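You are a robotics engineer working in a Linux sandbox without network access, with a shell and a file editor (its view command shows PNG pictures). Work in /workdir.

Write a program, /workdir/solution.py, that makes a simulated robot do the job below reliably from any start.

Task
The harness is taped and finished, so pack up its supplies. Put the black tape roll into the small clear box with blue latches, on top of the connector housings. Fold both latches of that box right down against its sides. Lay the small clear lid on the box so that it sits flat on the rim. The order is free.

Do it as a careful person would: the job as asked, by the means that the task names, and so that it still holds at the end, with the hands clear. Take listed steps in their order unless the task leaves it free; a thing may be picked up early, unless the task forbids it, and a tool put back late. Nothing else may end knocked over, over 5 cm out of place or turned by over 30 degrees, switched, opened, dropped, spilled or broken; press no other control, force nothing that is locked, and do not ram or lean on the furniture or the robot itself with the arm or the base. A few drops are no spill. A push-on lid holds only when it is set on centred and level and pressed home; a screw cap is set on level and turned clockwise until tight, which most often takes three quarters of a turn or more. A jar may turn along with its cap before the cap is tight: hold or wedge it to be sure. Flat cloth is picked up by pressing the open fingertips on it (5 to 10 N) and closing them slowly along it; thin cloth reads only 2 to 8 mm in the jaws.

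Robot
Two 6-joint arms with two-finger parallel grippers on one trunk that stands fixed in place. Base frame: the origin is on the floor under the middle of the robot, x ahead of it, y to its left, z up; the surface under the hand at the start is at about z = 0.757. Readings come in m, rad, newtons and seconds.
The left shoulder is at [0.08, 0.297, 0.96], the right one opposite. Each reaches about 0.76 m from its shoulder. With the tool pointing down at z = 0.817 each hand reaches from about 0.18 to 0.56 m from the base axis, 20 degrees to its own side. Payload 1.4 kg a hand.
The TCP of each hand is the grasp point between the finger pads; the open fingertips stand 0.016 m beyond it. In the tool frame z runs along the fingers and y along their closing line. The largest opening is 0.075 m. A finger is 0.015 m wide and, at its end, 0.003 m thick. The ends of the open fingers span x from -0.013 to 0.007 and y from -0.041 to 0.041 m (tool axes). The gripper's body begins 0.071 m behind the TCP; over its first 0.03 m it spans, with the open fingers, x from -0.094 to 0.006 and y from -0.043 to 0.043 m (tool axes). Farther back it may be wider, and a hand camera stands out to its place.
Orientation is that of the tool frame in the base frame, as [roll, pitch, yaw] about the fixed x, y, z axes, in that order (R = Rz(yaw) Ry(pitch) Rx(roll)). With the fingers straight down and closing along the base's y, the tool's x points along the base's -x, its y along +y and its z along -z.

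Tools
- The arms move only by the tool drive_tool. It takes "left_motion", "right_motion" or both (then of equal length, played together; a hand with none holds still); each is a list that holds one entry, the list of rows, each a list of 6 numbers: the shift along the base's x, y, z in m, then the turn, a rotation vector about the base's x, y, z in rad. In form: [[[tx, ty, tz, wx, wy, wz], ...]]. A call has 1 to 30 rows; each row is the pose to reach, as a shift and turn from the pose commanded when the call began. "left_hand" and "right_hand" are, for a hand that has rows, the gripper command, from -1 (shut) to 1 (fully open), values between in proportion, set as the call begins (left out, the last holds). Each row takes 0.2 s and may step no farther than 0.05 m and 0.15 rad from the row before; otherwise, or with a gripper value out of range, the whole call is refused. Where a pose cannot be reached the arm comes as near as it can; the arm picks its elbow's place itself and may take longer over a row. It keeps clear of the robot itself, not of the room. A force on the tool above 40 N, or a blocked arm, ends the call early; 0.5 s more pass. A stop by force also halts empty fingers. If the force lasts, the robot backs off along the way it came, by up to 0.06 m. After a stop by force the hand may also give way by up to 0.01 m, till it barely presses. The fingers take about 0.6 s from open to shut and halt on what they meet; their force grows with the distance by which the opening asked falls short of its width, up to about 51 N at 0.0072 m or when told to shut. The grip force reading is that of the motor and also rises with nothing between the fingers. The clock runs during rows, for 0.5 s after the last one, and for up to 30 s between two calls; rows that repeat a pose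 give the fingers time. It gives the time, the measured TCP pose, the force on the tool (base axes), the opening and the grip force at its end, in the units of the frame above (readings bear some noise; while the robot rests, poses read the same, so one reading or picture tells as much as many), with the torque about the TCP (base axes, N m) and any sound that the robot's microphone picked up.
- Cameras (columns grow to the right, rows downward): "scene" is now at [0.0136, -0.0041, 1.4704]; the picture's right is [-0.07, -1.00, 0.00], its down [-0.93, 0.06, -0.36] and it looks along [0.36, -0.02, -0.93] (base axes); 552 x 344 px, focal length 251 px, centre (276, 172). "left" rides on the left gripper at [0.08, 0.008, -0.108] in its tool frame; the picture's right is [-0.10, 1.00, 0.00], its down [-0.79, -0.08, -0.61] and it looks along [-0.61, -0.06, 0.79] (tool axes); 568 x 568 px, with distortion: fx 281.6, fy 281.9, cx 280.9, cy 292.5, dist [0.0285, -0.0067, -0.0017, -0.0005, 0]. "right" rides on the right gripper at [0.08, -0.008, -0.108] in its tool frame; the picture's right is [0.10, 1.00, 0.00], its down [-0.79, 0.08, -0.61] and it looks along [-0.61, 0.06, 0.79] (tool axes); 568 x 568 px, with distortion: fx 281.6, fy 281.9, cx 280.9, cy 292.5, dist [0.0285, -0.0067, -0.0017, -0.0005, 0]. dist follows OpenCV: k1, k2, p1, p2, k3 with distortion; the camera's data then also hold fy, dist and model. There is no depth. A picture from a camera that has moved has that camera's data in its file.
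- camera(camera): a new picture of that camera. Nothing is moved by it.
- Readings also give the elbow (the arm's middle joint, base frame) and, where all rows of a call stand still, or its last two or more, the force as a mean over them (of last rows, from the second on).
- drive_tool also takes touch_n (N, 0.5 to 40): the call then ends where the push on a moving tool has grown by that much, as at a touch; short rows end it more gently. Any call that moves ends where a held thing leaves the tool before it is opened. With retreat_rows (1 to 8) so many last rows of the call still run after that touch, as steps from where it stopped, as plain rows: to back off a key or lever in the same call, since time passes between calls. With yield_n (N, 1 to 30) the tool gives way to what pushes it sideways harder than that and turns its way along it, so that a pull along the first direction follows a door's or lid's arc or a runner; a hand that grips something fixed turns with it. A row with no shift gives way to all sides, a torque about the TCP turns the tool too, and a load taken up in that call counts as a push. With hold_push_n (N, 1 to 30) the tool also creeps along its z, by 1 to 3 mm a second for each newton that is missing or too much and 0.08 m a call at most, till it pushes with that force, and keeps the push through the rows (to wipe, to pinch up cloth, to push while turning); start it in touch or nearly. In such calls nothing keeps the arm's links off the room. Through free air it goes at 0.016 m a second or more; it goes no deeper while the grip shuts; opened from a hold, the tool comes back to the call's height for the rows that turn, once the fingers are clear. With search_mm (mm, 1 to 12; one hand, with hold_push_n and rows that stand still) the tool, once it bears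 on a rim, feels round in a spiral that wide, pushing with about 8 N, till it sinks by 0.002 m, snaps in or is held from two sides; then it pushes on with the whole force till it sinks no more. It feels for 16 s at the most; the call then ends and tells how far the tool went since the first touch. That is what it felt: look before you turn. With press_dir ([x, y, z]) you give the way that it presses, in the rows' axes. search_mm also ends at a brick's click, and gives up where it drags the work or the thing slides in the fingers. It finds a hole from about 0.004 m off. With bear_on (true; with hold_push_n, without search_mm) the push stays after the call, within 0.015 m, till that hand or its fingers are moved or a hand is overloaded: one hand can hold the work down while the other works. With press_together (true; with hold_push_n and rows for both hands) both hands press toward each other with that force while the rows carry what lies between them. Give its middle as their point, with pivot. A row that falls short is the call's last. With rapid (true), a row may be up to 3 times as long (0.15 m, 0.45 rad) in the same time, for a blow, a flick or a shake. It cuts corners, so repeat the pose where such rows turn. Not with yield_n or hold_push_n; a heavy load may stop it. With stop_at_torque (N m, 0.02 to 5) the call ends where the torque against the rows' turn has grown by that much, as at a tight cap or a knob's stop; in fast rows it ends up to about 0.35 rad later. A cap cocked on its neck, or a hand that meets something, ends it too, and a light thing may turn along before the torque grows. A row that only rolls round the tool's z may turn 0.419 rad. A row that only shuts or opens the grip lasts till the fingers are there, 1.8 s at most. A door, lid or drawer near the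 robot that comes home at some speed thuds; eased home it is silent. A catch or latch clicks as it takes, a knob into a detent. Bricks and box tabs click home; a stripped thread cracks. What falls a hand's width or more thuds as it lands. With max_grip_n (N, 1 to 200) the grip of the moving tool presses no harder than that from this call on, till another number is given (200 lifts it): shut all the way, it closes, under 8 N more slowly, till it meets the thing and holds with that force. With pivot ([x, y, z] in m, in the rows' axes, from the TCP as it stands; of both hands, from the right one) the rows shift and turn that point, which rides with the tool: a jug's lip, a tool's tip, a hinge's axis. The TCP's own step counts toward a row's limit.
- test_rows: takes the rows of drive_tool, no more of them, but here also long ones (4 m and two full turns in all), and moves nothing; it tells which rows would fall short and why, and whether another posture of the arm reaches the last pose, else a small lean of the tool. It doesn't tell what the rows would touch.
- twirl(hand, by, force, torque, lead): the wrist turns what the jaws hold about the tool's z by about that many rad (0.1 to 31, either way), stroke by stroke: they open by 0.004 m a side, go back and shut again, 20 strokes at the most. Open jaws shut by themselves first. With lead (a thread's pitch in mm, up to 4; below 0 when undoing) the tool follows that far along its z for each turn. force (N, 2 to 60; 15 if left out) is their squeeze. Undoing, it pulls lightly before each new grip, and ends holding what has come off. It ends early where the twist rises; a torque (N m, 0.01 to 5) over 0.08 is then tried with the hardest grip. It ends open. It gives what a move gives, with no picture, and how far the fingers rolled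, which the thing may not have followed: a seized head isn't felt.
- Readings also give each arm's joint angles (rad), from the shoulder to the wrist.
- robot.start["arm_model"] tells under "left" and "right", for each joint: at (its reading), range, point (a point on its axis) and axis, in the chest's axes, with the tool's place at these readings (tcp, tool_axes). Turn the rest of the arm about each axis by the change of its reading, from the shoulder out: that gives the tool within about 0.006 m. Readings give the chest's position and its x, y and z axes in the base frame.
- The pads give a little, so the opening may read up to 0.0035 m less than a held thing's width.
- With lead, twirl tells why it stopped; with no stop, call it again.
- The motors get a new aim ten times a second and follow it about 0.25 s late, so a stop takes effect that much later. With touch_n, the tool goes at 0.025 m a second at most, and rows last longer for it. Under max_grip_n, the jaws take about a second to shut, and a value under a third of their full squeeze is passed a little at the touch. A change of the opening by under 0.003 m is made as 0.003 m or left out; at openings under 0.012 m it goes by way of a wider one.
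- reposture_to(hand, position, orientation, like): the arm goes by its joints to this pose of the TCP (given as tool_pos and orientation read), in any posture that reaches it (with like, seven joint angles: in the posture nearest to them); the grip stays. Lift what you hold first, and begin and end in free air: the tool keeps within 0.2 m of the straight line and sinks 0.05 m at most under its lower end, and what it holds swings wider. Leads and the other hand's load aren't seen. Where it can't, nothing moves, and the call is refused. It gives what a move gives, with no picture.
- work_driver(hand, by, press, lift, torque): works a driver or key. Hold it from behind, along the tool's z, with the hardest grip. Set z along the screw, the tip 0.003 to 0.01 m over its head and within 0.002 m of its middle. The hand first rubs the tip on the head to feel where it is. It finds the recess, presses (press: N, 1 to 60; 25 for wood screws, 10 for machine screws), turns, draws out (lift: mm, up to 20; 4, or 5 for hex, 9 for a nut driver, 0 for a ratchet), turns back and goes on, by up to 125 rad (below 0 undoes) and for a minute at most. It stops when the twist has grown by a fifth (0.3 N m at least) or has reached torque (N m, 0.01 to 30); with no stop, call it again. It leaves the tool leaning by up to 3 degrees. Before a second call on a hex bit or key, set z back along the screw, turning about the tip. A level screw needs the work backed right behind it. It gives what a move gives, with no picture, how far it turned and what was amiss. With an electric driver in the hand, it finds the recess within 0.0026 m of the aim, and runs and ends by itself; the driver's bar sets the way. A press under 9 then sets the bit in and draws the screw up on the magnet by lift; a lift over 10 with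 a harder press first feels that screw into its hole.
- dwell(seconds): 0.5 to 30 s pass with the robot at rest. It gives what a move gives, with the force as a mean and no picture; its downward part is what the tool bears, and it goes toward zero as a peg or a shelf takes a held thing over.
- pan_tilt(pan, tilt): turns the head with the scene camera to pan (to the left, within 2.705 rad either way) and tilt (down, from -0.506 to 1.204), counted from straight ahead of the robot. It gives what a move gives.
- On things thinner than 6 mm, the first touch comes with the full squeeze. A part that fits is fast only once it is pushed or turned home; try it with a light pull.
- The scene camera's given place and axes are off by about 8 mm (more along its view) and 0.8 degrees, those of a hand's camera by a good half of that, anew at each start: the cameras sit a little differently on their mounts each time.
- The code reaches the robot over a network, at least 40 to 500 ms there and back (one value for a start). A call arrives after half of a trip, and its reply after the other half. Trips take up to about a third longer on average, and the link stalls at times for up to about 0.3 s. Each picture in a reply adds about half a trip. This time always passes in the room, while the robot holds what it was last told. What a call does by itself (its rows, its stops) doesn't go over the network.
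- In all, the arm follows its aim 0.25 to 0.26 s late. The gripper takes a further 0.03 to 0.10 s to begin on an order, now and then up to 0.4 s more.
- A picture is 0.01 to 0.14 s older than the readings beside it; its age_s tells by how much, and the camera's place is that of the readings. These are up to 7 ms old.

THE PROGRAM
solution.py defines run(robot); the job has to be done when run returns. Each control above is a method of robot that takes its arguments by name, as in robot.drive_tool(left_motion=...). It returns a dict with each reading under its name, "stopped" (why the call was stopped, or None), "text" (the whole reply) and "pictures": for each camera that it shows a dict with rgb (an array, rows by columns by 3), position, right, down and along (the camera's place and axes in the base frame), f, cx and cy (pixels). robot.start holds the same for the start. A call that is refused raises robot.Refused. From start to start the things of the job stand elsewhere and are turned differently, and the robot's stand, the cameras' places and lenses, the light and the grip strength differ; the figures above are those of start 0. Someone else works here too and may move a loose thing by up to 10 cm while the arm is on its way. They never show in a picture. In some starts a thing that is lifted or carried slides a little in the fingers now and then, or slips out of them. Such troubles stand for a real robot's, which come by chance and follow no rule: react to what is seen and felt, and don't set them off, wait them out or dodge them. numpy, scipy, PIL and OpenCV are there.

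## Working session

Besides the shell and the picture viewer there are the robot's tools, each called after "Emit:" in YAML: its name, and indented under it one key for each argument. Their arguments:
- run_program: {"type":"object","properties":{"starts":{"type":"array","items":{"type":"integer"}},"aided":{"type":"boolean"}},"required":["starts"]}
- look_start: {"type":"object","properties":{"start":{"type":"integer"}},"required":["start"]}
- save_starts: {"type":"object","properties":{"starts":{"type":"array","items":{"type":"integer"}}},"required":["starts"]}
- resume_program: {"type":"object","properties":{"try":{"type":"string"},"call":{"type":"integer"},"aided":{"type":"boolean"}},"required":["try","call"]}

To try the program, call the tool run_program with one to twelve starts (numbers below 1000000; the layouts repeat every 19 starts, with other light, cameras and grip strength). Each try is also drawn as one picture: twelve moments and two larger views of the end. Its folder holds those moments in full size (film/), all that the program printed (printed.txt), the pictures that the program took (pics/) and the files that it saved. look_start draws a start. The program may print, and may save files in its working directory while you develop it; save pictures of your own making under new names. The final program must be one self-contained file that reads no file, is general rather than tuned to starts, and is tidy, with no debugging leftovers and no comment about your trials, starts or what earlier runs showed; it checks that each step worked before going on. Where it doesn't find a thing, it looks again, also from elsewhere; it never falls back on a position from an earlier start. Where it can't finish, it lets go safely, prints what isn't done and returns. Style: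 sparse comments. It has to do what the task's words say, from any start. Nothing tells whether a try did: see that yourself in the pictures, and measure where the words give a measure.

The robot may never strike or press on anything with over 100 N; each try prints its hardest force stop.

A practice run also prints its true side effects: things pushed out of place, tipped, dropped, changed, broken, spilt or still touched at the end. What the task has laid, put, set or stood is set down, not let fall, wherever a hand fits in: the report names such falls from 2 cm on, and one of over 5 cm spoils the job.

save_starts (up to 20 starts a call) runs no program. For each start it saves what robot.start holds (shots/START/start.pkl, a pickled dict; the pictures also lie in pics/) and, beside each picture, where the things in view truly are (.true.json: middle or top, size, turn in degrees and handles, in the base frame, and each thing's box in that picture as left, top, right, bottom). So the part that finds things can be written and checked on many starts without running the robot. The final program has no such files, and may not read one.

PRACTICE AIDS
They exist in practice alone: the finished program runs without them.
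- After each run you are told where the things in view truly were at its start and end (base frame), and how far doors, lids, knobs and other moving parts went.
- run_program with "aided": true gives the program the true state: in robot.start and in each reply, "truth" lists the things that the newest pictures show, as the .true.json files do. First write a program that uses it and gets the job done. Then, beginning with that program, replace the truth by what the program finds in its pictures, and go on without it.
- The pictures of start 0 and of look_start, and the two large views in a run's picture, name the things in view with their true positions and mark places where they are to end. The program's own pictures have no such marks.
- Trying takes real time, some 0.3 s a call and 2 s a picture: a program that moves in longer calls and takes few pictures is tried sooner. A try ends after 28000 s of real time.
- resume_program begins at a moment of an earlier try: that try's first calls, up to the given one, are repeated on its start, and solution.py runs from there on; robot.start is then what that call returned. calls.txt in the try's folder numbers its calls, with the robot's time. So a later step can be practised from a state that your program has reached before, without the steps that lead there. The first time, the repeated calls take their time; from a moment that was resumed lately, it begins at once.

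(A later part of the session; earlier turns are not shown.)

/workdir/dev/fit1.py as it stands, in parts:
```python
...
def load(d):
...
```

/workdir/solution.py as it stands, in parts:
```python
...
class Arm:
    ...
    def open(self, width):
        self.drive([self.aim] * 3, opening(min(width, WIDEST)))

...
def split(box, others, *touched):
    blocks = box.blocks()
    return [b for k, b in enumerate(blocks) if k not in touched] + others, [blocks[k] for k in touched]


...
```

Emit:
run_program:
  starts: [312,313,314,315,316,317,318,323,324,327]

```text
start 312: the program ran to its end; ended at 880 s after 424 calls; force stops 0; side effects: none; picture: runs/064_start312/film.png
truly, at the start (base frame, m): left latch of the small parts box middle [0.626, 0.016, 0.815], turned to 180.0 degrees (shut 0.0, open 180.0); right latch of the small parts box middle [0.509, 0.061, 0.815], turned to 180.0 degrees (shut 0.0, open 180.0); insulating tape middle [0.502, -0.226, 0.76], turned 122.0 degrees; small parts box middle [0.567, 0.039, 0.779], turned 159.0 degrees; small box lid middle [0.378, -0.139, 0.761], turned -53.0 degrees; small box rim top [0.567, 0.039, 0.806], turned 159.0 degrees; connector housing middle [0.533, 0.036, 0.76], turned -92.0 degrees; connector housing middle [0.544, 0.064, 0.76], turned -103.0 degrees; connector housing middle [0.522, 0.007, 0.76], turned 136.0 degrees; connector housing middle [0.555, 0.092, 0.76], turned 87.0 degrees; 6-way harness connector middle [0.573, 0.184, 0.756], turned -130.0 degrees; grey lead terminal farther from the olive bench middle [0.57, -0.205, 0.753], turned 170.0 degrees; connector housing middle [0.562, 0.024, 0.76], turned 158.0 degrees; connector housing middle [0.573, 0.053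, 0.76], turned 178.0 degrees; connector housing middle [0.551, -0.004, 0.76], turned -132.0 degrees; small black harness plug middle [0.549, 0.267, 0.754], turned 135.0 degrees
truly, at the end (base frame, m): left latch of the small parts box middle [0.63, 0.016, 0.786], turned to -0.0 degrees (shut 0.0, open 180.0); right latch of the small parts box middle [0.509, 0.063, 0.786], turned to -0.0 degrees (shut 0.0, open 180.0); insulating tape middle [0.569, 0.041, 0.774], turned 92.0 degrees; small parts box middle [0.57, 0.039, 0.779], turned 159.0 degrees; small box lid middle [0.567, 0.035, 0.816], turned -21.0 degrees; small box rim top [0.57, 0.039, 0.806], turned 159.0 degrees
truly, parts that move: left latch of the small parts box turns from 0 (shut) to 180 (open) degrees: 180 at the start, -0 to 180 on the way, -0 at the end; right latch of the small parts box turns from 0 (shut) to 180 (open) degrees: 180 at the start, -0 to 180 on the way, -0 at the end; tester power switch turns from -22 (shut) to 22 (open) degrees: -22 at the start, -22 to -22 on the way, -22 at the end; test button slides from 0 (shut) to 4 (open) mm: -0 at the start, -0 to -0 on the way, -0 at the end
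Setback: the box is not as it was expected.

start 313: the program ran to its end; ended at 740 s after 344 calls; force stops 0; side effects: none; picture: runs/064_start313/film.png
truly, at the start (base frame, m): left latch of the small parts box middle [0.529, 0.062, 0.821], turned to 180.0 degrees (shut 0.0, open 180.0); right latch of the small parts box middle [0.481, -0.054, 0.821], turned to 180.0 degrees (shut 0.0, open 180.0); insulating tape middle [0.581, -0.181, 0.768], turned 152.0 degrees; small parts box middle [0.505, 0.004, 0.785], turned -113.0 degrees; small box lid middle [0.362, -0.182, 0.767], turned -137.0 degrees; small box rim top [0.505, 0.004, 0.812], turned -113.0 degrees; connector housing middle [0.451, -0.007, 0.766], turned 176.0 degrees; connector housing middle [0.479, -0.018, 0.766], turned -14.0 degrees; connector housing middle [0.463, 0.022, 0.766], turned 154.0 degrees; connector housing middle [0.508, -0.03, 0.766], turned -4.0 degrees; connector housing middle [0.491, 0.01, 0.766], turned -94.0 degrees; grey lead terminal farther from the olive bench middle [0.542, -0.237, 0.759], turned 166.0 degrees; connector housing middle [0.536, -0.042, 0.766], turned -136.0 degrees; connector housing middle [0.519, -0.002, 0.766], turned -113.0 degrees; connector housing middle [0.475, 0.05, 0.766], turned -112.0 degrees; connector housing middle [0.503, 0.038, 0.766], turned 136.0 degrees
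truly, at the end (base frame, m): left latch of the small parts box middle [0.534, 0.059, 0.792], turned to -0.0 degrees (shut 0.0, open 180.0); right latch of the small parts box middle [0.479, -0.059, 0.792], turned to -0.0 degrees (shut 0.0, open 180.0); insulating tape middle [0.509, 0.001, 0.781], turned 157.0 degrees; small parts box middle [0.506, 0.0, 0.785], turned -115.0 degrees; small box lid middle [0.507, 0.0, 0.822], turned -116.0 degrees; small box rim top [0.506, 0.0, 0.812], turned -115.0 degrees
truly, parts that move: left latch of the small parts box turns from 0 (shut) to 180 (open) degrees: 180 at the start, -0 to 180 on the way, -0 at the end; right latch of the small parts box turns from 0 (shut) to 180 (open) degrees: 180 at the start, -0 to 180 on the way, -0 at the end; tester power switch turns from -22 (shut) to 22 (open) degrees: -22 at the start, -22 to -22 on the way, -22 at the end; test button slides from 0 (shut) to 4 (open) mm: -0 at the start, -0 to -0 on the way, -0 at the end
Setback: a thing slipped from the right hand.

start 314: the program ran to its end; ended at 650 s after 323 calls; force stops 0; side effects: none; picture: runs/064_start314/film.png
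truly, at the start (base frame, m): left latch of the small parts box middle [0.472, 0.183, 0.82], turned to 180.0 degrees (shut 0.0, open 180.0); right latch of the small parts box middle [0.423, 0.067, 0.82], turned to 180.0 degrees (shut 0.0, open 180.0); insulating tape middle [0.626, 0.014, 0.766], turned 121.0 degrees; small parts box middle [0.448, 0.125, 0.784], turned -113.0 degrees; small box lid middle [0.346, -0.06, 0.766], turned 24.0 degrees; small box rim top [0.448, 0.125, 0.811], turned -113.0 degrees; connector housing middle [0.417, 0.171, 0.765], turned -112.0 degrees; connector housing middle [0.406, 0.143, 0.765], turned 154.0 degrees; connector housing middle [0.394, 0.115, 0.765], turned 175.0 degrees; connector housing middle [0.446, 0.159, 0.765], turned 136.0 degrees; connector housing middle [0.434, 0.131, 0.765], turned -94.0 degrees; connector housing middle [0.422, 0.103, 0.765], turned -14.0 degrees; connector housing middle [0.474, 0.147, 0.765], turned 45.0 degrees; connector housing middle [0.462, 0.119, 0.765], turned -113.0 degrees; connector housing middle [0.45, 0.091, 0.765], turned -4.0 degrees; connector housing middle [0.502, 0.135, 0.765], turned 1.0 degrees
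truly, at the end (base frame, m): left latch of the small parts box middle [0.473, 0.181, 0.791], turned to -0.0 degrees (shut 0.0, open 180.0); right latch of the small parts box middle [0.417, 0.063, 0.791], turned to -0.0 degrees (shut 0.0, open 180.0); insulating tape middle [0.446, 0.12, 0.779], turned 150.0 degrees; small parts box middle [0.445, 0.122, 0.784], turned -115.0 degrees; small box lid middle [0.443, 0.123, 0.821], turned 65.0 degrees; small box rim top [0.445, 0.122, 0.811], turned -115.0 degrees
truly, parts that move: left latch of the small parts box turns from 0 (shut) to 180 (open) degrees: 180 at the start, -0 to 180 on the way, -0 at the end; right latch of the small parts box turns from 0 (shut) to 180 (open) degrees: 180 at the start, -0 to 180 on the way, -0 at the end; tester power switch turns from -22 (shut) to 22 (open) degrees: -22 at the start, -22 to -22 on the way, -22 at the end; test button slides from 0 (shut) to 4 (open) mm: -0 at the start, -0 to -0 on the way, -0 at the end

start 315: the program ran to its end; ended at 643 s after 328 calls; force stops 0; side effects: none; picture: runs/064_start315/film.png
truly, at the start (base frame, m): left latch of the small parts box middle [0.505, 0.083, 0.832], turned to 180.0 degrees (shut 0.0, open 180.0); right latch of the small parts box middle [0.386, 0.042, 0.832], turned to 180.0 degrees (shut 0.0, open 180.0); insulating tape middle [0.552, -0.168, 0.779], turned -31.0 degrees; small parts box middle [0.446, 0.063, 0.796], turned -161.0 degrees; small box lid middle [0.421, -0.238, 0.778], turned 43.0 degrees; small box rim top [0.446, 0.063, 0.823], turned -161.0 degrees; connector housing middle [0.432, 0.01, 0.777], turned 176.0 degrees; connector housing middle [0.422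, 0.038, 0.777], turned -52.0 degrees; connector housing middle [0.412, 0.067, 0.777], turned -62.0 degrees; connector housing middle [0.461, 0.02, 0.777], turned -92.0 degrees; connector housing middle [0.451, 0.048, 0.777], turned -161.0 degrees; connector housing middle [0.402, 0.096, 0.777], turned 127.0 degrees; connector housing middle [0.441, 0.077, 0.777], turned -142.0 degrees; connector housing middle [0.49, 0.03, 0.777], turned -47.0 degrees; connector housing middle [0.431, 0.106, 0.777], turned 106.0 degrees; connector housing middle [0.48, 0.058, 0.777], turned -3.0 degrees
truly, at the end (base frame, m): left latch of the small parts box middle [0.511, 0.079, 0.803], turned to -0.0 degrees (shut 0.0, open 180.0); right latch of the small parts box middle [0.389, 0.034, 0.803], turned to -0.0 degrees (shut 0.0, open 180.0); insulating tape middle [0.445, 0.056, 0.792], turned -16.0 degrees; small parts box middle [0.45, 0.057, 0.796], turned -160.0 degrees; small box lid middle [0.452, 0.056, 0.833], turned 20.0 degrees; small box rim top [0.45, 0.057, 0.823], turned -160.0 degrees
truly, parts that move: left latch of the small parts box turns from 0 (shut) to 180 (open) degrees: 180 at the start, -0 to 180 on the way, -0 at the end; right latch of the small parts box turns from 0 (shut) to 180 (open) degrees: 180 at the start, -0 to 180 on the way, -0 at the end; tester power switch turns from -22 (shut) to 22 (open) degrees: -22 at the start, -22 to -22 on the way, -22 at the end; test button slides from 0 (shut) to 4 (open) mm: -0 at the start, -0 to -0 on the way, -0 at the end

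start 316: the program ran to its end; ended at 1303 s after 548 calls; force stops 0; side effects: none; picture: runs/064_start316/film.png
truly, at the start (base frame, m): left latch of the small parts box middle [0.5, 0.098, 0.816], turned to 180.0 degrees (shut 0.0, open 180.0); right latch of the small parts box middle [0.558, -0.014, 0.816], turned to 180.0 degrees (shut 0.0, open 180.0); insulating tape middle [0.644, -0.121, 0.763], turned -42.0 degrees; small parts box middle [0.529, 0.042, 0.78], turned -62.0 degrees; small box lid middle [0.329, -0.186, 0.763], turned 16.0 degrees; small box rim top [0.529, 0.042, 0.808], turned -62.0 degrees; connector housing middle [0.503, -0.006, 0.762], turned -134.0 degrees; connector housing middle [0.488, 0.021, 0.762], turned -155.0 degrees; connector housing middle [0.474, 0.048, 0.762], turned -62.0 degrees; grey lead terminal farther from the olive bench middle [0.537, -0.179, 0.754], turned 166.0 degrees; connector housing middle [0.53, 0.008, 0.762], turned 36.0 degrees; connector housing middle [0.515, 0.035, 0.762], turned -43.0 degrees; small black harness plug middle [0.545, 0.293, 0.755], turned 132.0 degrees; connector housing middle [0.501, 0.062, 0.762], turned -174.0 degrees; connector housing middle [0.557, 0.022, 0.762], turned 47.0 degrees; connector housing middle [0.542, 0.049, 0.762], turned -63.0 degrees
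truly, at the end (base frame, m): left latch of the small parts box middle [0.483, 0.097, 0.787], turned to -0.0 degrees (shut 0.0, open 180.0); right latch of the small parts box middle [0.552, -0.013, 0.787], turned to -0.0 degrees (shut 0.0, open 180.0); insulating tape middle [0.515, 0.038, 0.776], turned 41.0 degrees; small parts box middle [0.517, 0.042, 0.78], turned -58.0 degrees; small box lid middle [0.522, 0.042, 0.818], turned -58.0 degrees; small box rim top [0.517, 0.042, 0.808], turned -58.0 degrees
truly, parts that move: left latch of the small parts box turns from 0 (shut) to 180 (open) degrees: 180 at the start, -0 to 180 on the way, -0 at the end; right latch of the small parts box turns from 0 (shut) to 180 (open) degrees: 180 at the start, -0 to 180 on the way, -0 at the end; tester power switch turns from -22 (shut) to 22 (open) degrees: -22 at the start, -22 to -22 on the way, -22 at the end; test button slides from 0 (shut) to 4 (open) mm: -0 at the start, -0 to -0 on the way, -0 at the end
Setback: the box has moved.
Setback: a thing slipped from the right hand.
Setback: a thing slipped from the right hand.

start 317: the program ran to its end; ended at 927 s after 380 calls; force stops 0; side effects: none; picture: runs/064_start317/film.png
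truly, at the start (base frame, m): left latch of the small parts box middle [0.524, 0.163, 0.823], turned to 180.0 degrees (shut 0.0, open 180.0); right latch of the small parts box middle [0.476, 0.047, 0.823], turned to 180.0 degrees (shut 0.0, open 180.0); insulating tape middle [0.705, -0.119, 0.769], turned -23.0 degrees; small parts box middle [0.5, 0.105, 0.787], turned -113.0 degrees; small box lid middle [0.46, -0.168, 0.769], turned -164.0 degrees; small box rim top [0.5, 0.105, 0.814], turned -113.0 degrees; connector housing middle [0.446, 0.095, 0.768], turned 175.0 degrees; connector housing middle [0.474, 0.083, 0.768], turned -14.0 degrees; connector housing middle [0.458, 0.123, 0.768], turned 154.0 degrees; connector housing middle [0.502, 0.071, 0.768], turned -4.0 degrees; connector housing middle [0.486, 0.111, 0.768], turned -94.0 degrees; connector housing middle [0.53, 0.059, 0.768], turned -136.0 degrees; connector housing middle [0.47, 0.151, 0.768], turned -112.0 degrees; connector housing middle [0.514, 0.099, 0.768], turned -113.0 degrees; connector housing middle [0.498, 0.139, 0.768], turned 136.0 degrees; connector housing middle [0.542, 0.087, 0.768], turned -44.0 degrees
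truly, at the end (base frame, m): left latch of the small parts box middle [0.521, 0.169, 0.793], turned to -0.0 degrees (shut 0.0, open 180.0); right latch of the small parts box middle [0.466, 0.05, 0.793], turned to -0.0 degrees (shut 0.0, open 180.0); insulating tape middle [0.494, 0.107, 0.782], turned 50.0 degrees; small parts box middle [0.493, 0.109, 0.787], turned -115.0 degrees; small box lid middle [0.491, 0.111, 0.824], turned -115.0 degrees; small box rim top [0.493, 0.109, 0.814], turned -115.0 degrees
truly, parts that move: left latch of the small parts box turns from 0 (shut) to 180 (open) degrees: 180 at the start, -0 to 180 on the way, -0 at the end; right latch of the small parts box turns from 0 (shut) to 180 (open) degrees: 180 at the start, -0 to 180 on the way, -0 at the end; tester power switch turns from -22 (shut) to 22 (open) degrees: -22 at the start, -22 to -22 on the way, -22 at the end; test button slides from 0 (shut) to 4 (open) mm: -0 at the start, -0 to -0 on the way, -0 at the end
Setback: there is no clear way for the left arm.
Setback: the lid is not where it was seen.

start 318: the program ran to its end; ended at 856 s after 422 calls; force stops 0; side effects: none; picture: runs/064_start318/film.png
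truly, at the start (base frame, m): left latch of the small parts box middle [0.621, 0.1, 0.828], turned to 180.0 degrees (shut 0.0, open 180.0); right latch of the small parts box middle [0.536, 0.007, 0.828], turned to 180.0 degrees (shut 0.0, open 180.0); insulating tape middle [0.673, -0.061, 0.776], turned 31.0 degrees; small parts box middle [0.578, 0.053, 0.792], turned -132.0 degrees; small box lid middle [0.369, -0.139, 0.775], turned 168.0 degrees; small box rim top [0.578, 0.053, 0.82], turned -132.0 degrees; connector housing middle [0.524, 0.062, 0.774], turned 156.0 degrees; connector housing middle [0.545, 0.084, 0.774], turned 135.0 degrees; connector housing middle [0.547, 0.041, 0.774], turned -34.0 degrees; connector housing middle [0.565, 0.107, 0.774], turned -131.0 degrees; connector housing middle [0.567, 0.064, 0.774], turned -113.0 degrees; connector housing middle [0.588, 0.086, 0.774], turned 116.0 degrees; connector housing middle [0.569, 0.021, 0.774], turned -23.0 degrees; grey lead terminal farther from the olive bench middle [0.582, -0.196, 0.766], turned 167.0 degrees; connector housing middle [0.59, 0.043, 0.774], turned -133.0 degrees; 6-way harness connector middle [0.604, 0.193, 0.77], turned -133.0 degrees
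truly, at the end (base frame, m): left latch of the small parts box middle [0.624, 0.098, 0.799], turned to -0.0 degrees (shut 0.0, open 180.0); right latch of the small parts box middle [0.532, 0.006, 0.799], turned to -0.0 degrees (shut 0.0, open 180.0); insulating tape middle [0.574, 0.052, 0.788], turned 31.0 degrees; small parts box middle [0.578, 0.052, 0.792], turned -135.0 degrees; small box lid middle [0.574, 0.055, 0.83], turned -135.0 degrees; small box rim top [0.578, 0.052, 0.82], turned -135.0 degrees
truly, parts that move: left latch of the small parts box turns from 0 (shut) to 180 (open) degrees: 180 at the start, -0 to 180 on the way, -0 at the end; right latch of the small parts box turns from 0 (shut) to 180 (open) degrees: 180 at the start, -0 to 180 on the way, -0 at the end; tester power switch turns from -22 (shut) to 22 (open) degrees: -22 at the start, -22 to -22 on the way, -22 at the end; test button slides from 0 (shut) to 4 (open) mm: -0 at the start, -0 to -0 on the way, -0 at the end
Setback: the box is not as it was expected.
Setback: the lid is not where it was seen.

start 323: the program ran to its end; ended at 850 s after 397 calls; force stops 0; side effects: none; picture: runs/064_start323/film.png
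truly, at the start (base frame, m): left latch of the small parts box middle [0.498, 0.196, 0.821], turned to 180.0 degrees (shut 0.0, open 180.0); right latch of the small parts box middle [0.424, 0.094, 0.821], turned to 180.0 degrees (shut 0.0, open 180.0); insulating tape middle [0.48, -0.212, 0.766], turned 19.0 degrees; small parts box middle [0.461, 0.145, 0.785], turned -126.0 degrees; small box lid middle [0.388, -0.03, 0.767], turned 120.0 degrees; small box rim top [0.461, 0.145, 0.812], turned -126.0 degrees; connector housing middle [0.43, 0.13, 0.766], turned -27.0 degrees; connector housing middle [0.406, 0.147, 0.766], turned 162.0 degrees; connector housing middle [0.455, 0.112, 0.766], turned -17.0 degrees; connector housing middle [0.48, 0.094, 0.766], turned -149.0 degrees; grey lead terminal farther from the olive bench middle [0.535, -0.168, 0.759], turned 171.0 degrees; connector housing middle [0.448, 0.154, 0.766], turned -107.0 degrees; connector housing middle [0.424, 0.172, 0.766], turned 141.0 degrees; connector housing middle [0.473, 0.136, 0.766], turned -126.0 degrees; connector housing middle [0.498, 0.118, 0.766], turned -57.0 degrees; connector housing middle [0.441, 0.197, 0.766], turned -125.0 degrees
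truly, at the end (base frame, m): left latch of the small parts box middle [0.498, 0.197, 0.792], turned to -0.0 degrees (shut 0.0, open 180.0); right latch of the small parts box middle [0.421, 0.092, 0.792], turned to -0.0 degrees (shut 0.0, open 180.0); insulating tape middle [0.462, 0.145, 0.78], turned 21.0 degrees; small parts box middle [0.459, 0.144, 0.785], turned -126.0 degrees; small box lid middle [0.457, 0.146, 0.822], turned 53.0 degrees; small box rim top [0.459, 0.144, 0.812], turned -126.0 degrees; small black harness plug middle [0.504, 0.304, 0.76], turned 137.0 degrees
truly, parts that move: left latch of the small parts box turns from 0 (shut) to 180 (open) degrees: 180 at the start, -0 to 180 on the way, -0 at the end; right latch of the small parts box turns from 0 (shut) to 180 (open) degrees: 180 at the start, -0 to 180 on the way, -0 at the end; tester power switch turns from -22 (shut) to 22 (open) degrees: -22 at the start, -22 to -22 on the way, -22 at the end; test button slides from 0 (shut) to 4 (open) mm: -0 at the start, -0 to -0 on the way, -0 at the end
Setback: a latch did not go far enough.

start 324: the simulator could not run this start; take another

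start 327: the simulator could not run this start; take another
```

```bash
cd /workdir && for d in runs/064_*; do echo "== $d"; cat $d/printed.txt; done; ls runs/064_start316 runs/064_start316/film
```

```text
== runs/064_start312
Setback: the box is not as it was expected.
== runs/064_start313
Setback: a thing slipped from the right hand.
== runs/064_start314
== runs/064_start315
== runs/064_start316
Setback: the box has moved.
Setback: a thing slipped from the right hand.
Setback: a thing slipped from the right hand.
== runs/064_start317
Setback: there is no clear way for the left arm.
Setback: the lid is not where it was seen.
== runs/064_start318
Setback: the box is not as it was expected.
Setback: the lid is not where it was seen.
== runs/064_start323
Setback: a latch did not go far enough.
== runs/064_start324
== runs/064_start327
runs/064_start316:
calls.txt
film
film.png
pics
printed.txt
solution.py

runs/064_start316/film:
00_0s.png
01_34s.png
02_77s.png
03_121s.png
04_204s.png
05_291s.png
06_454s.png
07_633s.png
08_831s.png
09_974s.png
10_1145s.png
11_1303s.png
```

View /workdir/runs/064_start316/film.png

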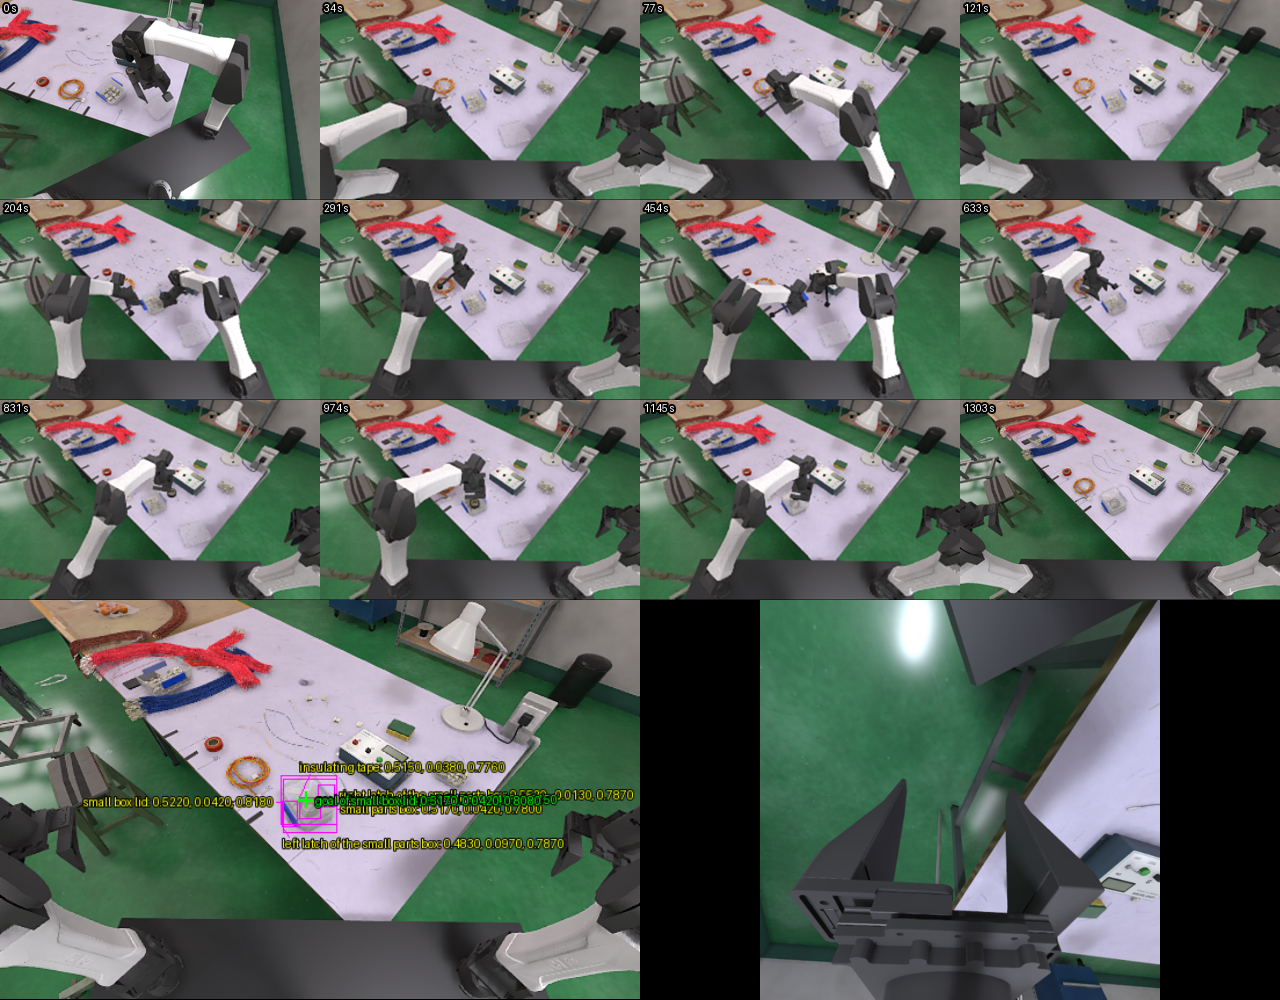

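```bash
cd /workdir && f=$(ls shots/*/pics/*scene*.true.json | head -1); python3 - <<EOF
import json,glob
for f in sorted(glob.glob('shots/*/pics/*scene*.true.json'))[:8]:
    d=json.load(open(f))
    items = d if isinstance(d,list) else d.get('things',d)
    for t in (items if isinstance(items,list) else items.values()):
        s=json.dumps(t)
        if 'small box' in s or '"small parts box' in s: print(f.split('/')[1], s[:260])
EOF
grep -n "def " solution.py | sed -n 95,200p
```

```text
0 {"name": "small parts box", "centre": [0.461, 0.145, 0.785], "size": [0.115, 0.15, 0.055], "yaw": -126.0, "tilt": 0, "foot_top_z": [0.757, 0.812], "box": [189, 96, 246, 150]}
0 {"name": "small box lid", "centre": [0.388, -0.03, 0.767], "size": [0.121, 0.156, 0.02], "yaw": 120.0, "tilt": 0, "foot_top_z": [0.757, 0.777], "box": [249, 117, 305, 171]}
0 {"name": "small box rim", "top": [0.461, 0.145, 0.812], "size": [0.114, 0.15], "yaw": -126.0}
1 {"name": "small parts box", "centre": [0.495, 0.202, 0.789], "size": [0.115, 0.15, 0.055], "yaw": 161.0, "tilt": 0, "foot_top_z": [0.761, 0.816], "box": [229, 137, 276, 176]}
1 {"name": "small box lid", "centre": [0.339, 0.052, 0.771], "size": [0.121, 0.156, 0.02], "yaw": 57.0, "tilt": 0, "foot_top_z": [0.761, 0.781], "box": [258, 180, 307, 227]}
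1 {"name": "small box rim", "top": [0.495, 0.202, 0.816], "size": [0.114, 0.15], "yaw": 161.0}
10 {"name": "small parts box", "centre": [0.448, 0.125, 0.784], "size": [0.115, 0.15, 0.055], "yaw": -113.0, "tilt": 0, "foot_top_z": [0.756, 0.811], "box": [227, 165, 271, 207]}
10 {"name": "small box lid", "centre": [0.346, -0.06, 0.766], "size": [0.121, 0.156, 0.02], "yaw": 24.0, "tilt": 0, "foot_top_z": [0.756, 0.776], "box": [274, 196, 326, 237]}
10 {"name": "small box rim", "top": [0.448, 0.125, 0.811], "size": [0.114, 0.15], "yaw": -113.0}
1000 {"name": "small parts box", "centre": [0.529, 0.042, 0.78], "size": [0.115, 0.15, 0.055], "yaw": -62.0, "tilt": 0, "foot_top_z": [0.753, 0.808], "box": [212, 87, 267, 141]}
1000 {"name": "small box lid", "centre": [0.329, -0.186, 0.763], "size": [0.121, 0.156, 0.02], "yaw": 16.0, "tilt": 0, "foot_top_z": [0.753, 0.773], "box": [291, 145, 353, 194]}
1000 {"name": "small box rim", "top": [0.529, 0.042, 0.808], "size": [0.114, 0.15], "yaw": -62.0}
1001 {"name": "small parts box", "centre": [0.5, 0.105, 0.787], "size": [0.115, 0.15, 0.055], "yaw": -113.0, "tilt": 0, "foot_top_z": [0.759, 0.814], "box": [222, 182, 268, 228]}
1001 {"name": "small box lid", "centre": [0.46, -0.168, 0.769], "size": [0.121, 0.156, 0.02], "yaw": -164.0, "tilt": 0, "foot_top_z": [0.759, 0.779], "box": [306, 200, 348, 238]}
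1001 {"name": "small box rim", "top": [0.5, 0.105, 0.814], "size": [0.114, 0.15], "yaw": -113.0}
1002 {"name": "small parts box", "centre": [0.578, 0.054, 0.792], "size": [0.115, 0.15, 0.055], "yaw": -132.0, "tilt": 0, "foot_top_z": [0.765, 0.82], "box": [256, 130, 308, 175]}
1002 {"name": "small box lid", "centre": [0.369, -0.139, 0.775], "size": [0.121, 0.156, 0.02], "yaw": 168.0, "tilt": 0, "foot_top_z": [0.765, 0.785], "box": [306, 194, 362, 240]}
1002 {"name": "small box rim", "top": [0.578, 0.054, 0.82], "size": [0.114, 0.15], "yaw": -132.0}
1003 {"name": "small parts box", "centre": [0.519, 0.046, 0.795], "size": [0.115, 0.15, 0.055], "yaw": -143.0, "tilt": 0, "foot_top_z": [0.767, 0.822], "box": [200, 164, 245, 205]}
1003 {"name": "small box lid", "centre": [0.371, -0.065, 0.777], "size": [0.121, 0.156, 0.02], "yaw": 131.0, "tilt": 0, "foot_top_z": [0.767, 0.787], "box": [236, 191, 285, 235]}
1003 {"name": "small box rim", "top": [0.519, 0.046, 0.822], "size": [0.114, 0.15], "yaw": -143.0}
1004 {"name": "small parts box", "centre": [0.492, 0.118, 0.796], "size": [0.115, 0.15, 0.055], "yaw": -96.0, "tilt": 0, "foot_top_z": [0.768, 0.823], "box": [212, 103, 247, 144]}
1004 {"name": "small box lid", "centre": [0.381, -0.135, 0.778], "size": [0.121, 0.156, 0.02], "yaw": 80.0, "tilt": 0, "foot_top_z": [0.768, 0.788], "box": [284, 137, 319, 170]}
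1004 {"name": "small box rim", "top": [0.492, 0.118, 0.823], "size": [0.114, 0.15], "yaw": -96.0}
859:        def distance(points):
865:    def balls(self):
869:    def agreement(self, views):
880:    def greyness(self, views):
886:    def refined(self, views, steps=(0.002, 0.002, 0.002, 0.03)):
890:    def nearby(self, view, reach):
897:def spot_tape(views, middle, reach):
902:    def roll(x, y):
912:def find_tape(views, table, box, expected):
922:def tint(view):
933:    def __init__(self, centre, yaw, box=None):
936:    def obstacle(self):
941:    def balls(self):
946:    def steps(self, views, shifts, gap, width):
970:    def agreement(self, views, shifts):
975:    def contrast(self, views, pick=min):
981:    def matches(self, other):
984:    def nearby(self, views, reach, turn):
996:def spot_lid(views, middle, reach, others):
1004:    def corners(x, y):
1005:        def side(across, along, half):
1016:def seated(box):
1020:def find_lid(views, table, box, others, on_box):
1030:def slate(view):
1036:def find_tester(views, table, known):
1048:    def distance(points):
1068:def apart(a, b):
1073:def between(a, b, share):
1077:def line(a, b, step):
1083:def joint_path(route, step):
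1087:def tip_of(pose):
1091:def opening(width):
1095:def fell_short(reply):
1105:    def __init__(self, rig, name):
1116:    def update(self, reply):
1127:    def pose(self):
1131:    def tip(self):
1134:    def joints_for(self, pose):
1140:    def aimed_joints(self):
1144:    def drive(self, aims, grip=None, **options):
1165:    def astray(self):
1169:    def glide(self, *goals, pace=1.0, grip=None):
1180:    def balls(self, q):
1186:    def clearance(self, q, blocks):
1191:    def travel(self, goal, blocks, grip=None):
1218:    def push(self, q, force, pace=0.25):
1222:    def aims_for(self, poses, step):
1231:    def slide(self, *poses, step=0.02, grip=None):
1235:    def withdraw(self, shift):
1242:    def shut(self, force, width=0.0):
1245:    def open(self, width):
1248:    def relax(self):
1258:    def settle(self, pose, tolerance):
1271:    def look(self, clear_load=False):
1279:    def __init__(self, robot):
1283:    def call(self, control, **arguments):
1292:    def other(self, arm):
1295:    def overview(self):
1305:def shortfall(value, enough):
1309:def viewpoints(arm, targets, count, blocks, rng, steep):
1335:def ways(arm, drafts, width, blocks, touched=(), force=np.zeros(3)):
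1352:def ranked(found):
1356:def pinch(tip, out, tilt, flip, lean):
1364:def split(box, others, *touched):
1369:def following(pose, old, new):
1380:def wall_pinches(box, k, offsets):
1388:def holding_ways(arm, box, others, side):
1395:def moving_ways(arm, box, others, goal):
1406:def tilting_ways(arm, box, others, side):
1420:def spoke(out, angle):
1425:def sweeping_ways(arm, box, others, side):
1438:def squeezing_ways(arm, box, others, side):
1451:def arm_gap(way, standing, aimed):
1458:def paired(arms, work, box, others, side):
1477:def latch_cost(arms, box, others, side):
1488:def handiest_turn(arms, box, others, side):
1503:def tape_taking_ways(arm, tape, blocks):
1517:def tape_putting_ways(arm, tape, grasp, width, box, others):
1527:def lid_taking_ways(arm, lid, blocks):
1539:def lid_putting_ways(arm, lid, grasp, width, box, others):
1547:def best_taking(takings, putting):
1566:    def __init__(self, robot):
1576:    def others(self, apart_from=None, floor=0.012):
1582:    def everything(self, apart_from=None, floor=0.012):
1585:    def anything(self):
1589:    def park(self, arm, blocks=None):
1593:    def clear_away(self, arm):
1603:    def let_go(self):
1616:    def look_round(self, arm, targets, count, steep=False):
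1626:    def survey(self):
1641:    def look_again(self):
1648:    def observe(self):
1676:    def go_to(self, way):
1683:    def check_box(self, view, folds=(0.02, 0.02)):
1689:    def come_to(self, way):
1702:    def take_box(self, way):
1712:    def leave_box(self):
1720:    def move_box(self, centre, yaw):
1735:    def hold_box(self, work, side):
1751:    def tilt_latch(self, side):
1768:    def sweep_latch(self, side, least):
1792:    def squeeze_latch(self, side):
1823:    def check_latch(self, arm, side, fold):
1828:    def fold_latches(self):
1840:    def box_astray(self):
1846:    def reach_for(self, thing, taking_ways, putting_ways):
```

```bash
cd /workdir && sed -n 1825,1975p solution.py; ls runs/064_start316/pics | tail -12
```

```text
        if self.box.folded[side] < fold:
            raise Setback("a latch did not go far enough")

    def fold_latches(self):
        while sides := [side for side in (0, 1) if not self.flat[side]]:
            side = min(sides, key=lambda side: latch_cost(self.arms, self.box, self.others(), side))
            if turn := handiest_turn(self.arms, self.box, self.others(), side):
                self.move_box(self.box.centre, self.box.yaw + turn)
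            if self.box.folded[side] < TILTED:
                self.tilt_latch(side)
            for enough, least in (SWEPT + 0.3, TILTED), (SWEPT + 0.3, TILTED), (SWEPT, SWEPT):
                if self.box.folded[side] < enough:
                    self.sweep_latch(side, least)
            self.squeeze_latch(side)

    def box_astray(self):
        return (abs(wrap(self.box.yaw - self.home.yaw, np.pi)) > 0.3
                or np.linalg.norm(self.box.centre - self.home.centre) > 0.03)

    # ------------------------------------------------------------ the tape and the lid

    def reach_for(self, thing, taking_ways, putting_ways):
        """Bring a hand over a thing. Returns its way and what it sees from there."""
        blocks, others = self.everything(thing, -0.005), self.others(thing)
        way = best_taking((way for arm in self.arms for way in taking_ways(arm, thing, blocks)),
                          lambda way: putting_ways(way.arm, thing, way.poses[1], way.width, self.box, others))
        if way is None:
            raise Setback("a thing is out of reach")
        self.go_to(way)
        return way, way.arm.look()

    def pick_up(self, thing, way, poses, force, widths):
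        arm, (over, grasp) = way.arm, poses
        arm.settle(over, 0.002)
        arm.slide(between(over, grasp, 0.45), step=0.008)
        arm.settle(between(over, grasp, 0.45), 0.002)
        arm.slide(grasp, step=0.008)
        arm.settle(grasp, 0.0015)
        arm.shut(force)
        if not widths[0] < arm.width < widths[1]:
            raise Setback("the fingers missed what they were to take")
        p, R = arm.pose
        p = p + (tip_of(grasp) - arm.tip) @ R[:, 1] * R[:, 1]  # the jaws centre the thing between them
        balls = thing.balls()
        arm.load = np.c_[(balls[:, :3] - p) @ R, balls[:, 3]]
        self.carried = Carried(arm, thing, (p, grasp[1]), way.width, arm.width)
        arm.slide(over, step=0.008)

    def way_down(self, putting_ways):
        arm, thing, grasp, width, _ = self.carried
        found = putting_ways(arm, thing, grasp, width, self.box, self.others())
        if not found:
            self.put_back()
            raise Setback("the box is out of reach")
        return found[0]

    def forget_load(self):
        self.carried.arm.load, self.carried = NO_LOAD, None

    def release(self):
        arm, width = self.carried.arm, self.carried.width
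        self.forget_load()
        arm.relax()
        arm.slide(shifted(arm.pose, 0.004 * Z), step=ROW_SHIFT, grip=opening(width))  # rising, the tips drag nothing
        arm.open(width)
        arm.withdraw(0.05 * Z)

    def put_back(self):
        arm, grasp = self.carried.arm, self.carried.grasp
        arm.travel(arm.chain.reading(*shifted(grasp, 0.025 * Z)), self.everything())
        arm.slide(grasp, step=0.005)
        self.release()

    def pack_tape(self):
        if not self.carried:
            old = self.tape
            way, view = self.reach_for(old, tape_taking_ways, tape_putting_ways)
            self.tape = old.nearby(view, 0.0165)
            if self.tape.agreement([view]) < 0.06:
                raise Setback("the tape has moved")
            self.pick_up(self.tape, way, [shifted(pose, self.tape.top - old.top) for pose in way.poses], 25,
                         (0.048, 0.072) if way.width == WIDEST else (0.007, 0.026))
        arm, (_, down) = self.carried.arm, self.come_to(self.way_down(tape_putting_ways))
        arm.slide(shifted(down, 0.012 * Z), step=0.015)
        arm.slide(shifted(down, -0.002 * Z), step=0.004)
        arm.settle(down, 0.003)
        self.release()
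        self.tape = Tape(self.box.centre + (HOUSINGS + TAPE_HEIGHT) * Z, self.tape.scale)

    def lay_lid(self):
        if not self.carried:
            if self.lid.box and not self.seen_twice:
                return  # a lid that is on the box is only shifted after a second look
            way, view = self.reach_for(self.lid, lid_taking_ways, lid_putting_ways)
            seen = self.lid.nearby([view], 0.01, 0.06)[1]
            if not self.lid.box and seen.contrast([view], max) < 0.4 * self.lid_contrast:
                raise Setback("the lid is not where it was seen")
            self.pick_up(self.lid, way, way.poses, 25, (0.002, 0.009))
        way = self.way_down(lid_putting_ways)
        arm, down = way.arm, way.poses[1]
        if apart(arm.pose, way.poses[0])[0] > 0.025:
            self.go_to(way)
            view = arm.look(clear_load=True)
            if self.tape.nearby(view, 0.0045).agreement([view]) < 0.03:
                return  # the box cannot be made out through the lid: the other hand has to look first
        arm.slide(way.poses[0], step=0.005)
        arm.slide(shifted(down, 0.005 * Z), step=0.005)
        arm.settle(shifted(down, 0.005 * Z), 0.001)
        arm.slide(shifted(down, -0.002 * Z), step=0.002)
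        arm.settle(shifted(down, min(arm.pose[0][2] - down[0][2], 0) * Z), 0.001)
        self.release()
        self.lid = seated(self.box)

    # ------------------------------------------------------------ the whole

    def undone(self):
        """What remains to be done, in order: what is amiss, and the step that mends it."""
        box, covered = self.box, self.lid and self.lid.box
        steps = [(self.flat.all(), "the latches are not both folded down", self.fold_latches),
                 (not box or covered or not self.box_astray(), "the box is not back in its place",
                  lambda: self.move_box(self.home.centre, self.home.yaw)),
                 (self.packed, "the tape is not in the box", self.pack_tape),
                 (covered and self.lid.matches(seated(box)), "the lid does not sit on the rim", self.lay_lid)]
        return [step[1:] for step in steps if not step[0]]

    def work(self):
        """Look, mend the first thing that is amiss, and look again, till all is well or the rounds are spent."""
        for _ in range(ROUNDS):
            try:
                self.way = None
                self.let_go()
                self.observe()
                if not self.undone():
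                    return
                self.undone()[0][1]()
            except (Setback, ValueError, IndexError, cv2.error) as setback:
                print(f"Setback: {setback}.")
                if self.way:
                    self.way.arm.shunned.append(self.way.q[0])
        self.let_go()
        if self.carried:
            with contextlib.suppress(Setback):
                self.put_back()
            self.let_go()


def run(robot):
    job = Job(robot)
    job.work()
    for amiss, _ in job.undone():
        print(f"Not done: {amiss}.")
589_left.json
589_left.png
591_left.json
591_left.png
595_right.json
595_right.png
597_right.json
597_right.png
600_right.json
600_right.png
602_right.json
602_right.png
```

View /workdir/runs/064_start316/pics/602_right.png

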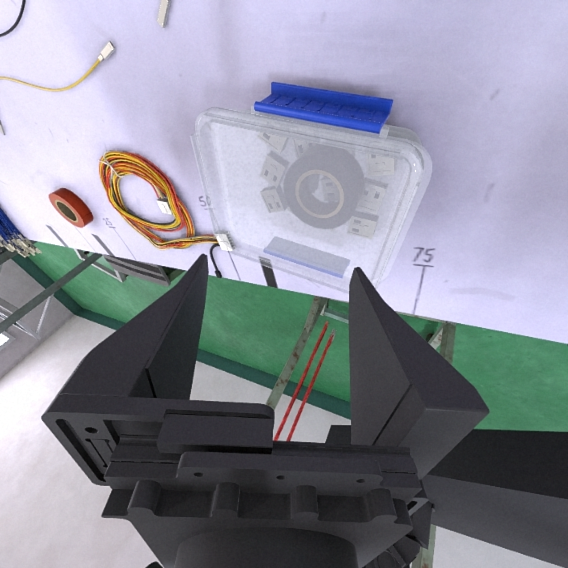

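Emit:
run_program:
  starts: [343,346,362,365]

```text
start 343: the program ran to its end; ended at 1110 s after 563 calls; force stops 0; side effects: none; picture: runs/065_start343/film.png
truly, at the start (base frame, m): left latch of the small parts box middle [0.555, 0.182, 0.825], turned to 180.0 degrees (shut 0.0, open 180.0); right latch of the small parts box middle [0.436, 0.222, 0.825], turned to 180.0 degrees (shut 0.0, open 180.0); insulating tape middle [0.665, -0.026, 0.77], turned 11.0 degrees; small parts box middle [0.495, 0.202, 0.789], turned 161.0 degrees; small box lid middle [0.339, 0.052, 0.771], turned 57.0 degrees; small box rim top [0.495, 0.202, 0.816], turned 161.0 degrees; connector housing middle [0.481, 0.255, 0.77], turned 90.0 degrees; connector housing middle [0.452, 0.169, 0.77], turned 138.0 degrees; grey lead terminal farther from the olive bench middle [0.57, -0.094, 0.763], turned 170.0 degrees; connector housing middle [0.51, 0.246, 0.77], turned 68.0 degrees; connector housing middle [0.5, 0.217, 0.77], turned -180.0 degrees; connector housing middle [0.49, 0.188, 0.77], turned 161.0 degrees; small plug housing middle [0.676, -0.374, 0.768], turned -135.0 degrees; connector housing middle [0.481, 0.159, 0.77], turned -130.0 degrees; connector housing middle [0.539, 0.236, 0.77], turned 162.0 degrees; connector housing middle [0.529, 0.207, 0.77], turned 50.0 degrees
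truly, at the end (base frame, m): left latch of the small parts box middle [0.56, 0.181, 0.796], turned to -0.0 degrees (shut 0.0, open 180.0); right latch of the small parts box middle [0.437, 0.224, 0.796], turned to -0.0 degrees (shut 0.0, open 180.0); insulating tape middle [0.658, -0.023, 0.77], turned 9.0 degrees; small parts box middle [0.498, 0.202, 0.789], turned 161.0 degrees; small box lid middle [0.339, 0.052, 0.771], turned 57.0 degrees; small box rim top [0.498, 0.202, 0.816], turned 161.0 degrees; connector housing middle [0.484, 0.256, 0.77], turned 88.0 degrees; connector housing middle [0.474, 0.226, 0.77], turned -100.0 degrees; connector housing middle [0.466, 0.2, 0.77], turned -91.0 degrees
truly, parts that move: left latch of the small parts box turns from 0 (shut) to 180 (open) degrees: 180 at the start, -0 to 180 on the way, -0 at the end; right latch of the small parts box turns from 0 (shut) to 180 (open) degrees: 180 at the start, -0 to 180 on the way, -0 at the end; tester power switch turns from -22 (shut) to 22 (open) degrees: -22 at the start, -22 to -22 on the way, -22 at the end; test button slides from 0 (shut) to 4 (open) mm: -0 at the start, -0 to -0 on the way, -0 at the end
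Setback: the box is not as it was expected.
Setback: the box is not as it was expected.
Setback: the box is not as it was expected.
Setback: the box is not as it was expected.
Setback: the box is not as it was expected.
Setback: the box is not as it was expected.
Setback: the box is not as it was expected.
Setback: the box is not as it was expected.
Setback: the box is not as it was expected.
Setback: the box is not as it was expected.
Setback: the box is not as it was expected.
Setback: the box is not as it was expected.
Setback: the box is not as it was expected.
Setback: the box is not as it was expected.
Setback: the box is not as it was expected.
Setback: the box is not as it was expected.
Setback: the box is not as it was expected.
Setback: the box is not as it was expected.
Not done: the tape is not in the box.
Not done: the lid does not sit on the rim.

start 346: the program ran to its end; ended at 570 s after 301 calls; force stops 0; side effects: none; picture: runs/065_start346/film.png
truly, at the start (base frame, m): left latch of the small parts box middle [0.481, 0.146, 0.829], turned to 180.0 degrees (shut 0.0, open 180.0); right latch of the small parts box middle [0.533, 0.031, 0.829], turned to 180.0 degrees (shut 0.0, open 180.0); insulating tape middle [0.54, -0.1, 0.775], turned -14.0 degrees; small parts box middle [0.507, 0.088, 0.793], turned -65.0 degrees; small box lid middle [0.396, -0.247, 0.775], turned 168.0 degrees; small box rim top [0.507, 0.088, 0.82], turned -65.0 degrees; connector housing middle [0.478, 0.042, 0.774], turned -137.0 degrees; connector housing middle [0.465, 0.069, 0.774], turned -159.0 degrees; connector housing middle [0.452, 0.097, 0.774], turned -65.0 degrees; connector housing middle [0.506, 0.054, 0.774],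 turned 33.0 degrees; connector housing middle [0.493, 0.082, 0.774], turned -46.0 degrees; connector housing middle [0.48, 0.11, 0.774], turned -177.0 degrees; connector housing middle [0.533, 0.067, 0.774], turned 44.0 degrees; connector housing middle [0.521, 0.095, 0.774], turned -66.0 degrees; connector housing middle [0.508, 0.122, 0.774], turned 93.0 degrees; grey lead terminal farther from the olive bench middle [0.575, -0.226, 0.767], turned 167.0 degrees
truly, at the end (base frame, m): left latch of the small parts box middle [0.477, 0.146, 0.8], turned to -0.0 degrees (shut 0.0, open 180.0); right latch of the small parts box middle [0.535, 0.03, 0.8], turned to -0.0 degrees (shut 0.0, open 180.0); insulating tape middle [0.504, 0.091, 0.788], turned -43.0 degrees; small parts box middle [0.506, 0.088, 0.793], turned -63.0 degrees; small box lid middle [0.508, 0.089, 0.83], turned 117.0 degrees; small box rim top [0.506, 0.088, 0.82], turned -63.0 degrees
truly, parts that move: left latch of the small parts box turns from 0 (shut) to 180 (open) degrees: 180 at the start, -0 to 180 on the way, -0 at the end; right latch of the small parts box turns from 0 (shut) to 180 (open) degrees: 180 at the start, -0 to 180 on the way, -0 at the end; tester power switch turns from -22 (shut) to 22 (open) degrees: -22 at the start, -22 to -22 on the way, -22 at the end; test button slides from 0 (shut) to 4 (open) mm: -0 at the start, -0 to -0 on the way, -0 at the end

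start 362: the program ran to its end; ended at 1017 s after 474 calls; force stops 0; side effects: none; picture: runs/065_start362/film.png
truly, at the start (base frame, m): left latch of the small parts box middle [0.555, 0.182, 0.825], turned to 180.0 degrees (shut 0.0, open 180.0); right latch of the small parts box middle [0.436, 0.222, 0.825], turned to 180.0 degrees (shut 0.0, open 180.0); insulating tape middle [0.665, -0.026, 0.77], turned 11.0 degrees; small parts box middle [0.495, 0.202, 0.789], turned 161.0 degrees; small box lid middle [0.339, 0.052, 0.771], turned 57.0 degrees; small box rim top [0.495, 0.202, 0.816], turned 161.0 degrees; connector housing middle [0.471, 0.227, 0.77], turned -100.0 degrees; connector housing middle [0.481, 0.255, 0.77], turned 90.0 degrees; connector housing middle [0.462, 0.198, 0.77], turned -90.0 degrees; connector housing middle [0.452, 0.169, 0.77], turned 138.0 degrees; connector housing middle [0.5, 0.217, 0.77], turned -180.0 degrees; connector housing middle [0.51, 0.246, 0.77], turned 68.0 degrees; connector housing middle [0.49, 0.188, 0.77], turned 161.0 degrees; connector housing middle [0.481, 0.159, 0.77], turned -130.0 degrees; connector housing middle [0.539, 0.236, 0.77], turned 162.0 degrees; connector housing middle [0.529, 0.207, 0.77], turned 50.0 degrees
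truly, at the end (base frame, m): left latch of the small parts box middle [0.557, 0.18, 0.796], turned to -0.0 degrees (shut 0.0, open 180.0); right latch of the small parts box middle [0.434, 0.222, 0.796], turned to -0.0 degrees (shut 0.0, open 180.0); insulating tape middle [0.502, 0.195, 0.784], turned 52.0 degrees; small parts box middle [0.496, 0.201, 0.789], turned 161.0 degrees; small box lid middle [0.496, 0.203, 0.826], turned -19.0 degrees; small box rim top [0.496, 0.201, 0.816], turned 161.0 degrees; small black harness plug middle [0.546, 0.379, 0.764], turned 136.0 degrees; connector housing middle [0.485, 0.253, 0.77], turned 88.0 degrees; connector housing middle [0.475, 0.223, 0.77], turned -99.0 degrees; connector housing middle [0.511, 0.245, 0.77], turned 67.0 degrees
truly, parts that move: left latch of the small parts box turns from 0 (shut) to 180 (open) degrees: 180 at the start, -0 to 180 on the way, -0 at the end; right latch of the small parts box turns from 0 (shut) to 180 (open) degrees: 180 at the start, -0 to 180 on the way, -0 at the end; tester power switch turns from -22 (shut) to 22 (open) degrees: -22 at the start, -22 to -22 on the way, -22 at the end; test button slides from 0 (shut) to 4 (open) mm: -0 at the start, -0 to -0 on the way, -0 at the end
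Setback: the box has moved.
Setback: the box is not as it was expected.
Setback: a thing slipped from the left hand.

start 365: the program ran to its end; ended at 643 s after 354 calls; force stops 0; side effects: none; picture: runs/065_start365/film.png
truly, at the start (base frame, m): left latch of the small parts box middle [0.481, 0.146, 0.829], turned to 180.0 degrees (shut 0.0, open 180.0); right latch of the small parts box middle [0.533, 0.031, 0.829], turned to 180.0 degrees (shut 0.0, open 180.0); insulating tape middle [0.54, -0.1, 0.775], turned -14.0 degrees; small parts box middle [0.507, 0.088, 0.793], turned -65.0 degrees; small box lid middle [0.396, -0.247, 0.775], turned 168.0 degrees; small box rim top [0.507, 0.088, 0.82], turned -65.0 degrees; connector housing middle [0.452, 0.097, 0.774], turned -65.0 degrees; connector housing middle [0.48, 0.11, 0.774], turned -177.0 degrees; connector housing middle [0.465, 0.069, 0.774], turned -159.0 degrees; connector housing middle [0.493, 0.082, 0.774], turned -46.0 degrees; connector housing middle [0.508, 0.122, 0.774], turned 93.0 degrees; connector housing middle [0.478, 0.042, 0.774], turned -137.0 degrees; connector housing middle [0.521, 0.095, 0.774], turned -66.0 degrees; connector housing middle [0.506, 0.054, 0.774], turned 33.0 degrees; connector housing middle [0.536, 0.135, 0.774], turned 48.0 degrees; connector housing middle [0.533, 0.067, 0.774], turned 44.0 degrees
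truly, at the end (base frame, m): left latch of the small parts box middle [0.485, 0.146, 0.8], turned to -0.0 degrees (shut 0.0, open 180.0); right latch of the small parts box middle [0.538, 0.027, 0.8], turned to -0.0 degrees (shut 0.0, open 180.0); insulating tape middle [0.512, 0.086, 0.788], turned -58.0 degrees; small parts box middle [0.512, 0.086, 0.793], turned -66.0 degrees; small box lid middle [0.513, 0.085, 0.83], turned 114.0 degrees; small box rim top [0.512, 0.086, 0.82], turned -66.0 degrees
truly, parts that move: left latch of the small parts box turns from 0 (shut) to 180 (open) degrees: 180 at the start, -0 to 180 on the way, -0 at the end; right latch of the small parts box turns from 0 (shut) to 180 (open) degrees: 180 at the start, -0 to 180 on the way, -0 at the end; tester power switch turns from -22 (shut) to 22 (open) degrees: -22 at the start, -22 to -22 on the way, -22 at the end; test button slides from 0 (shut) to 4 (open) mm: -0 at the start, -0 to -0 on the way, -0 at the end
Setback: the lid is not where it was seen.
```

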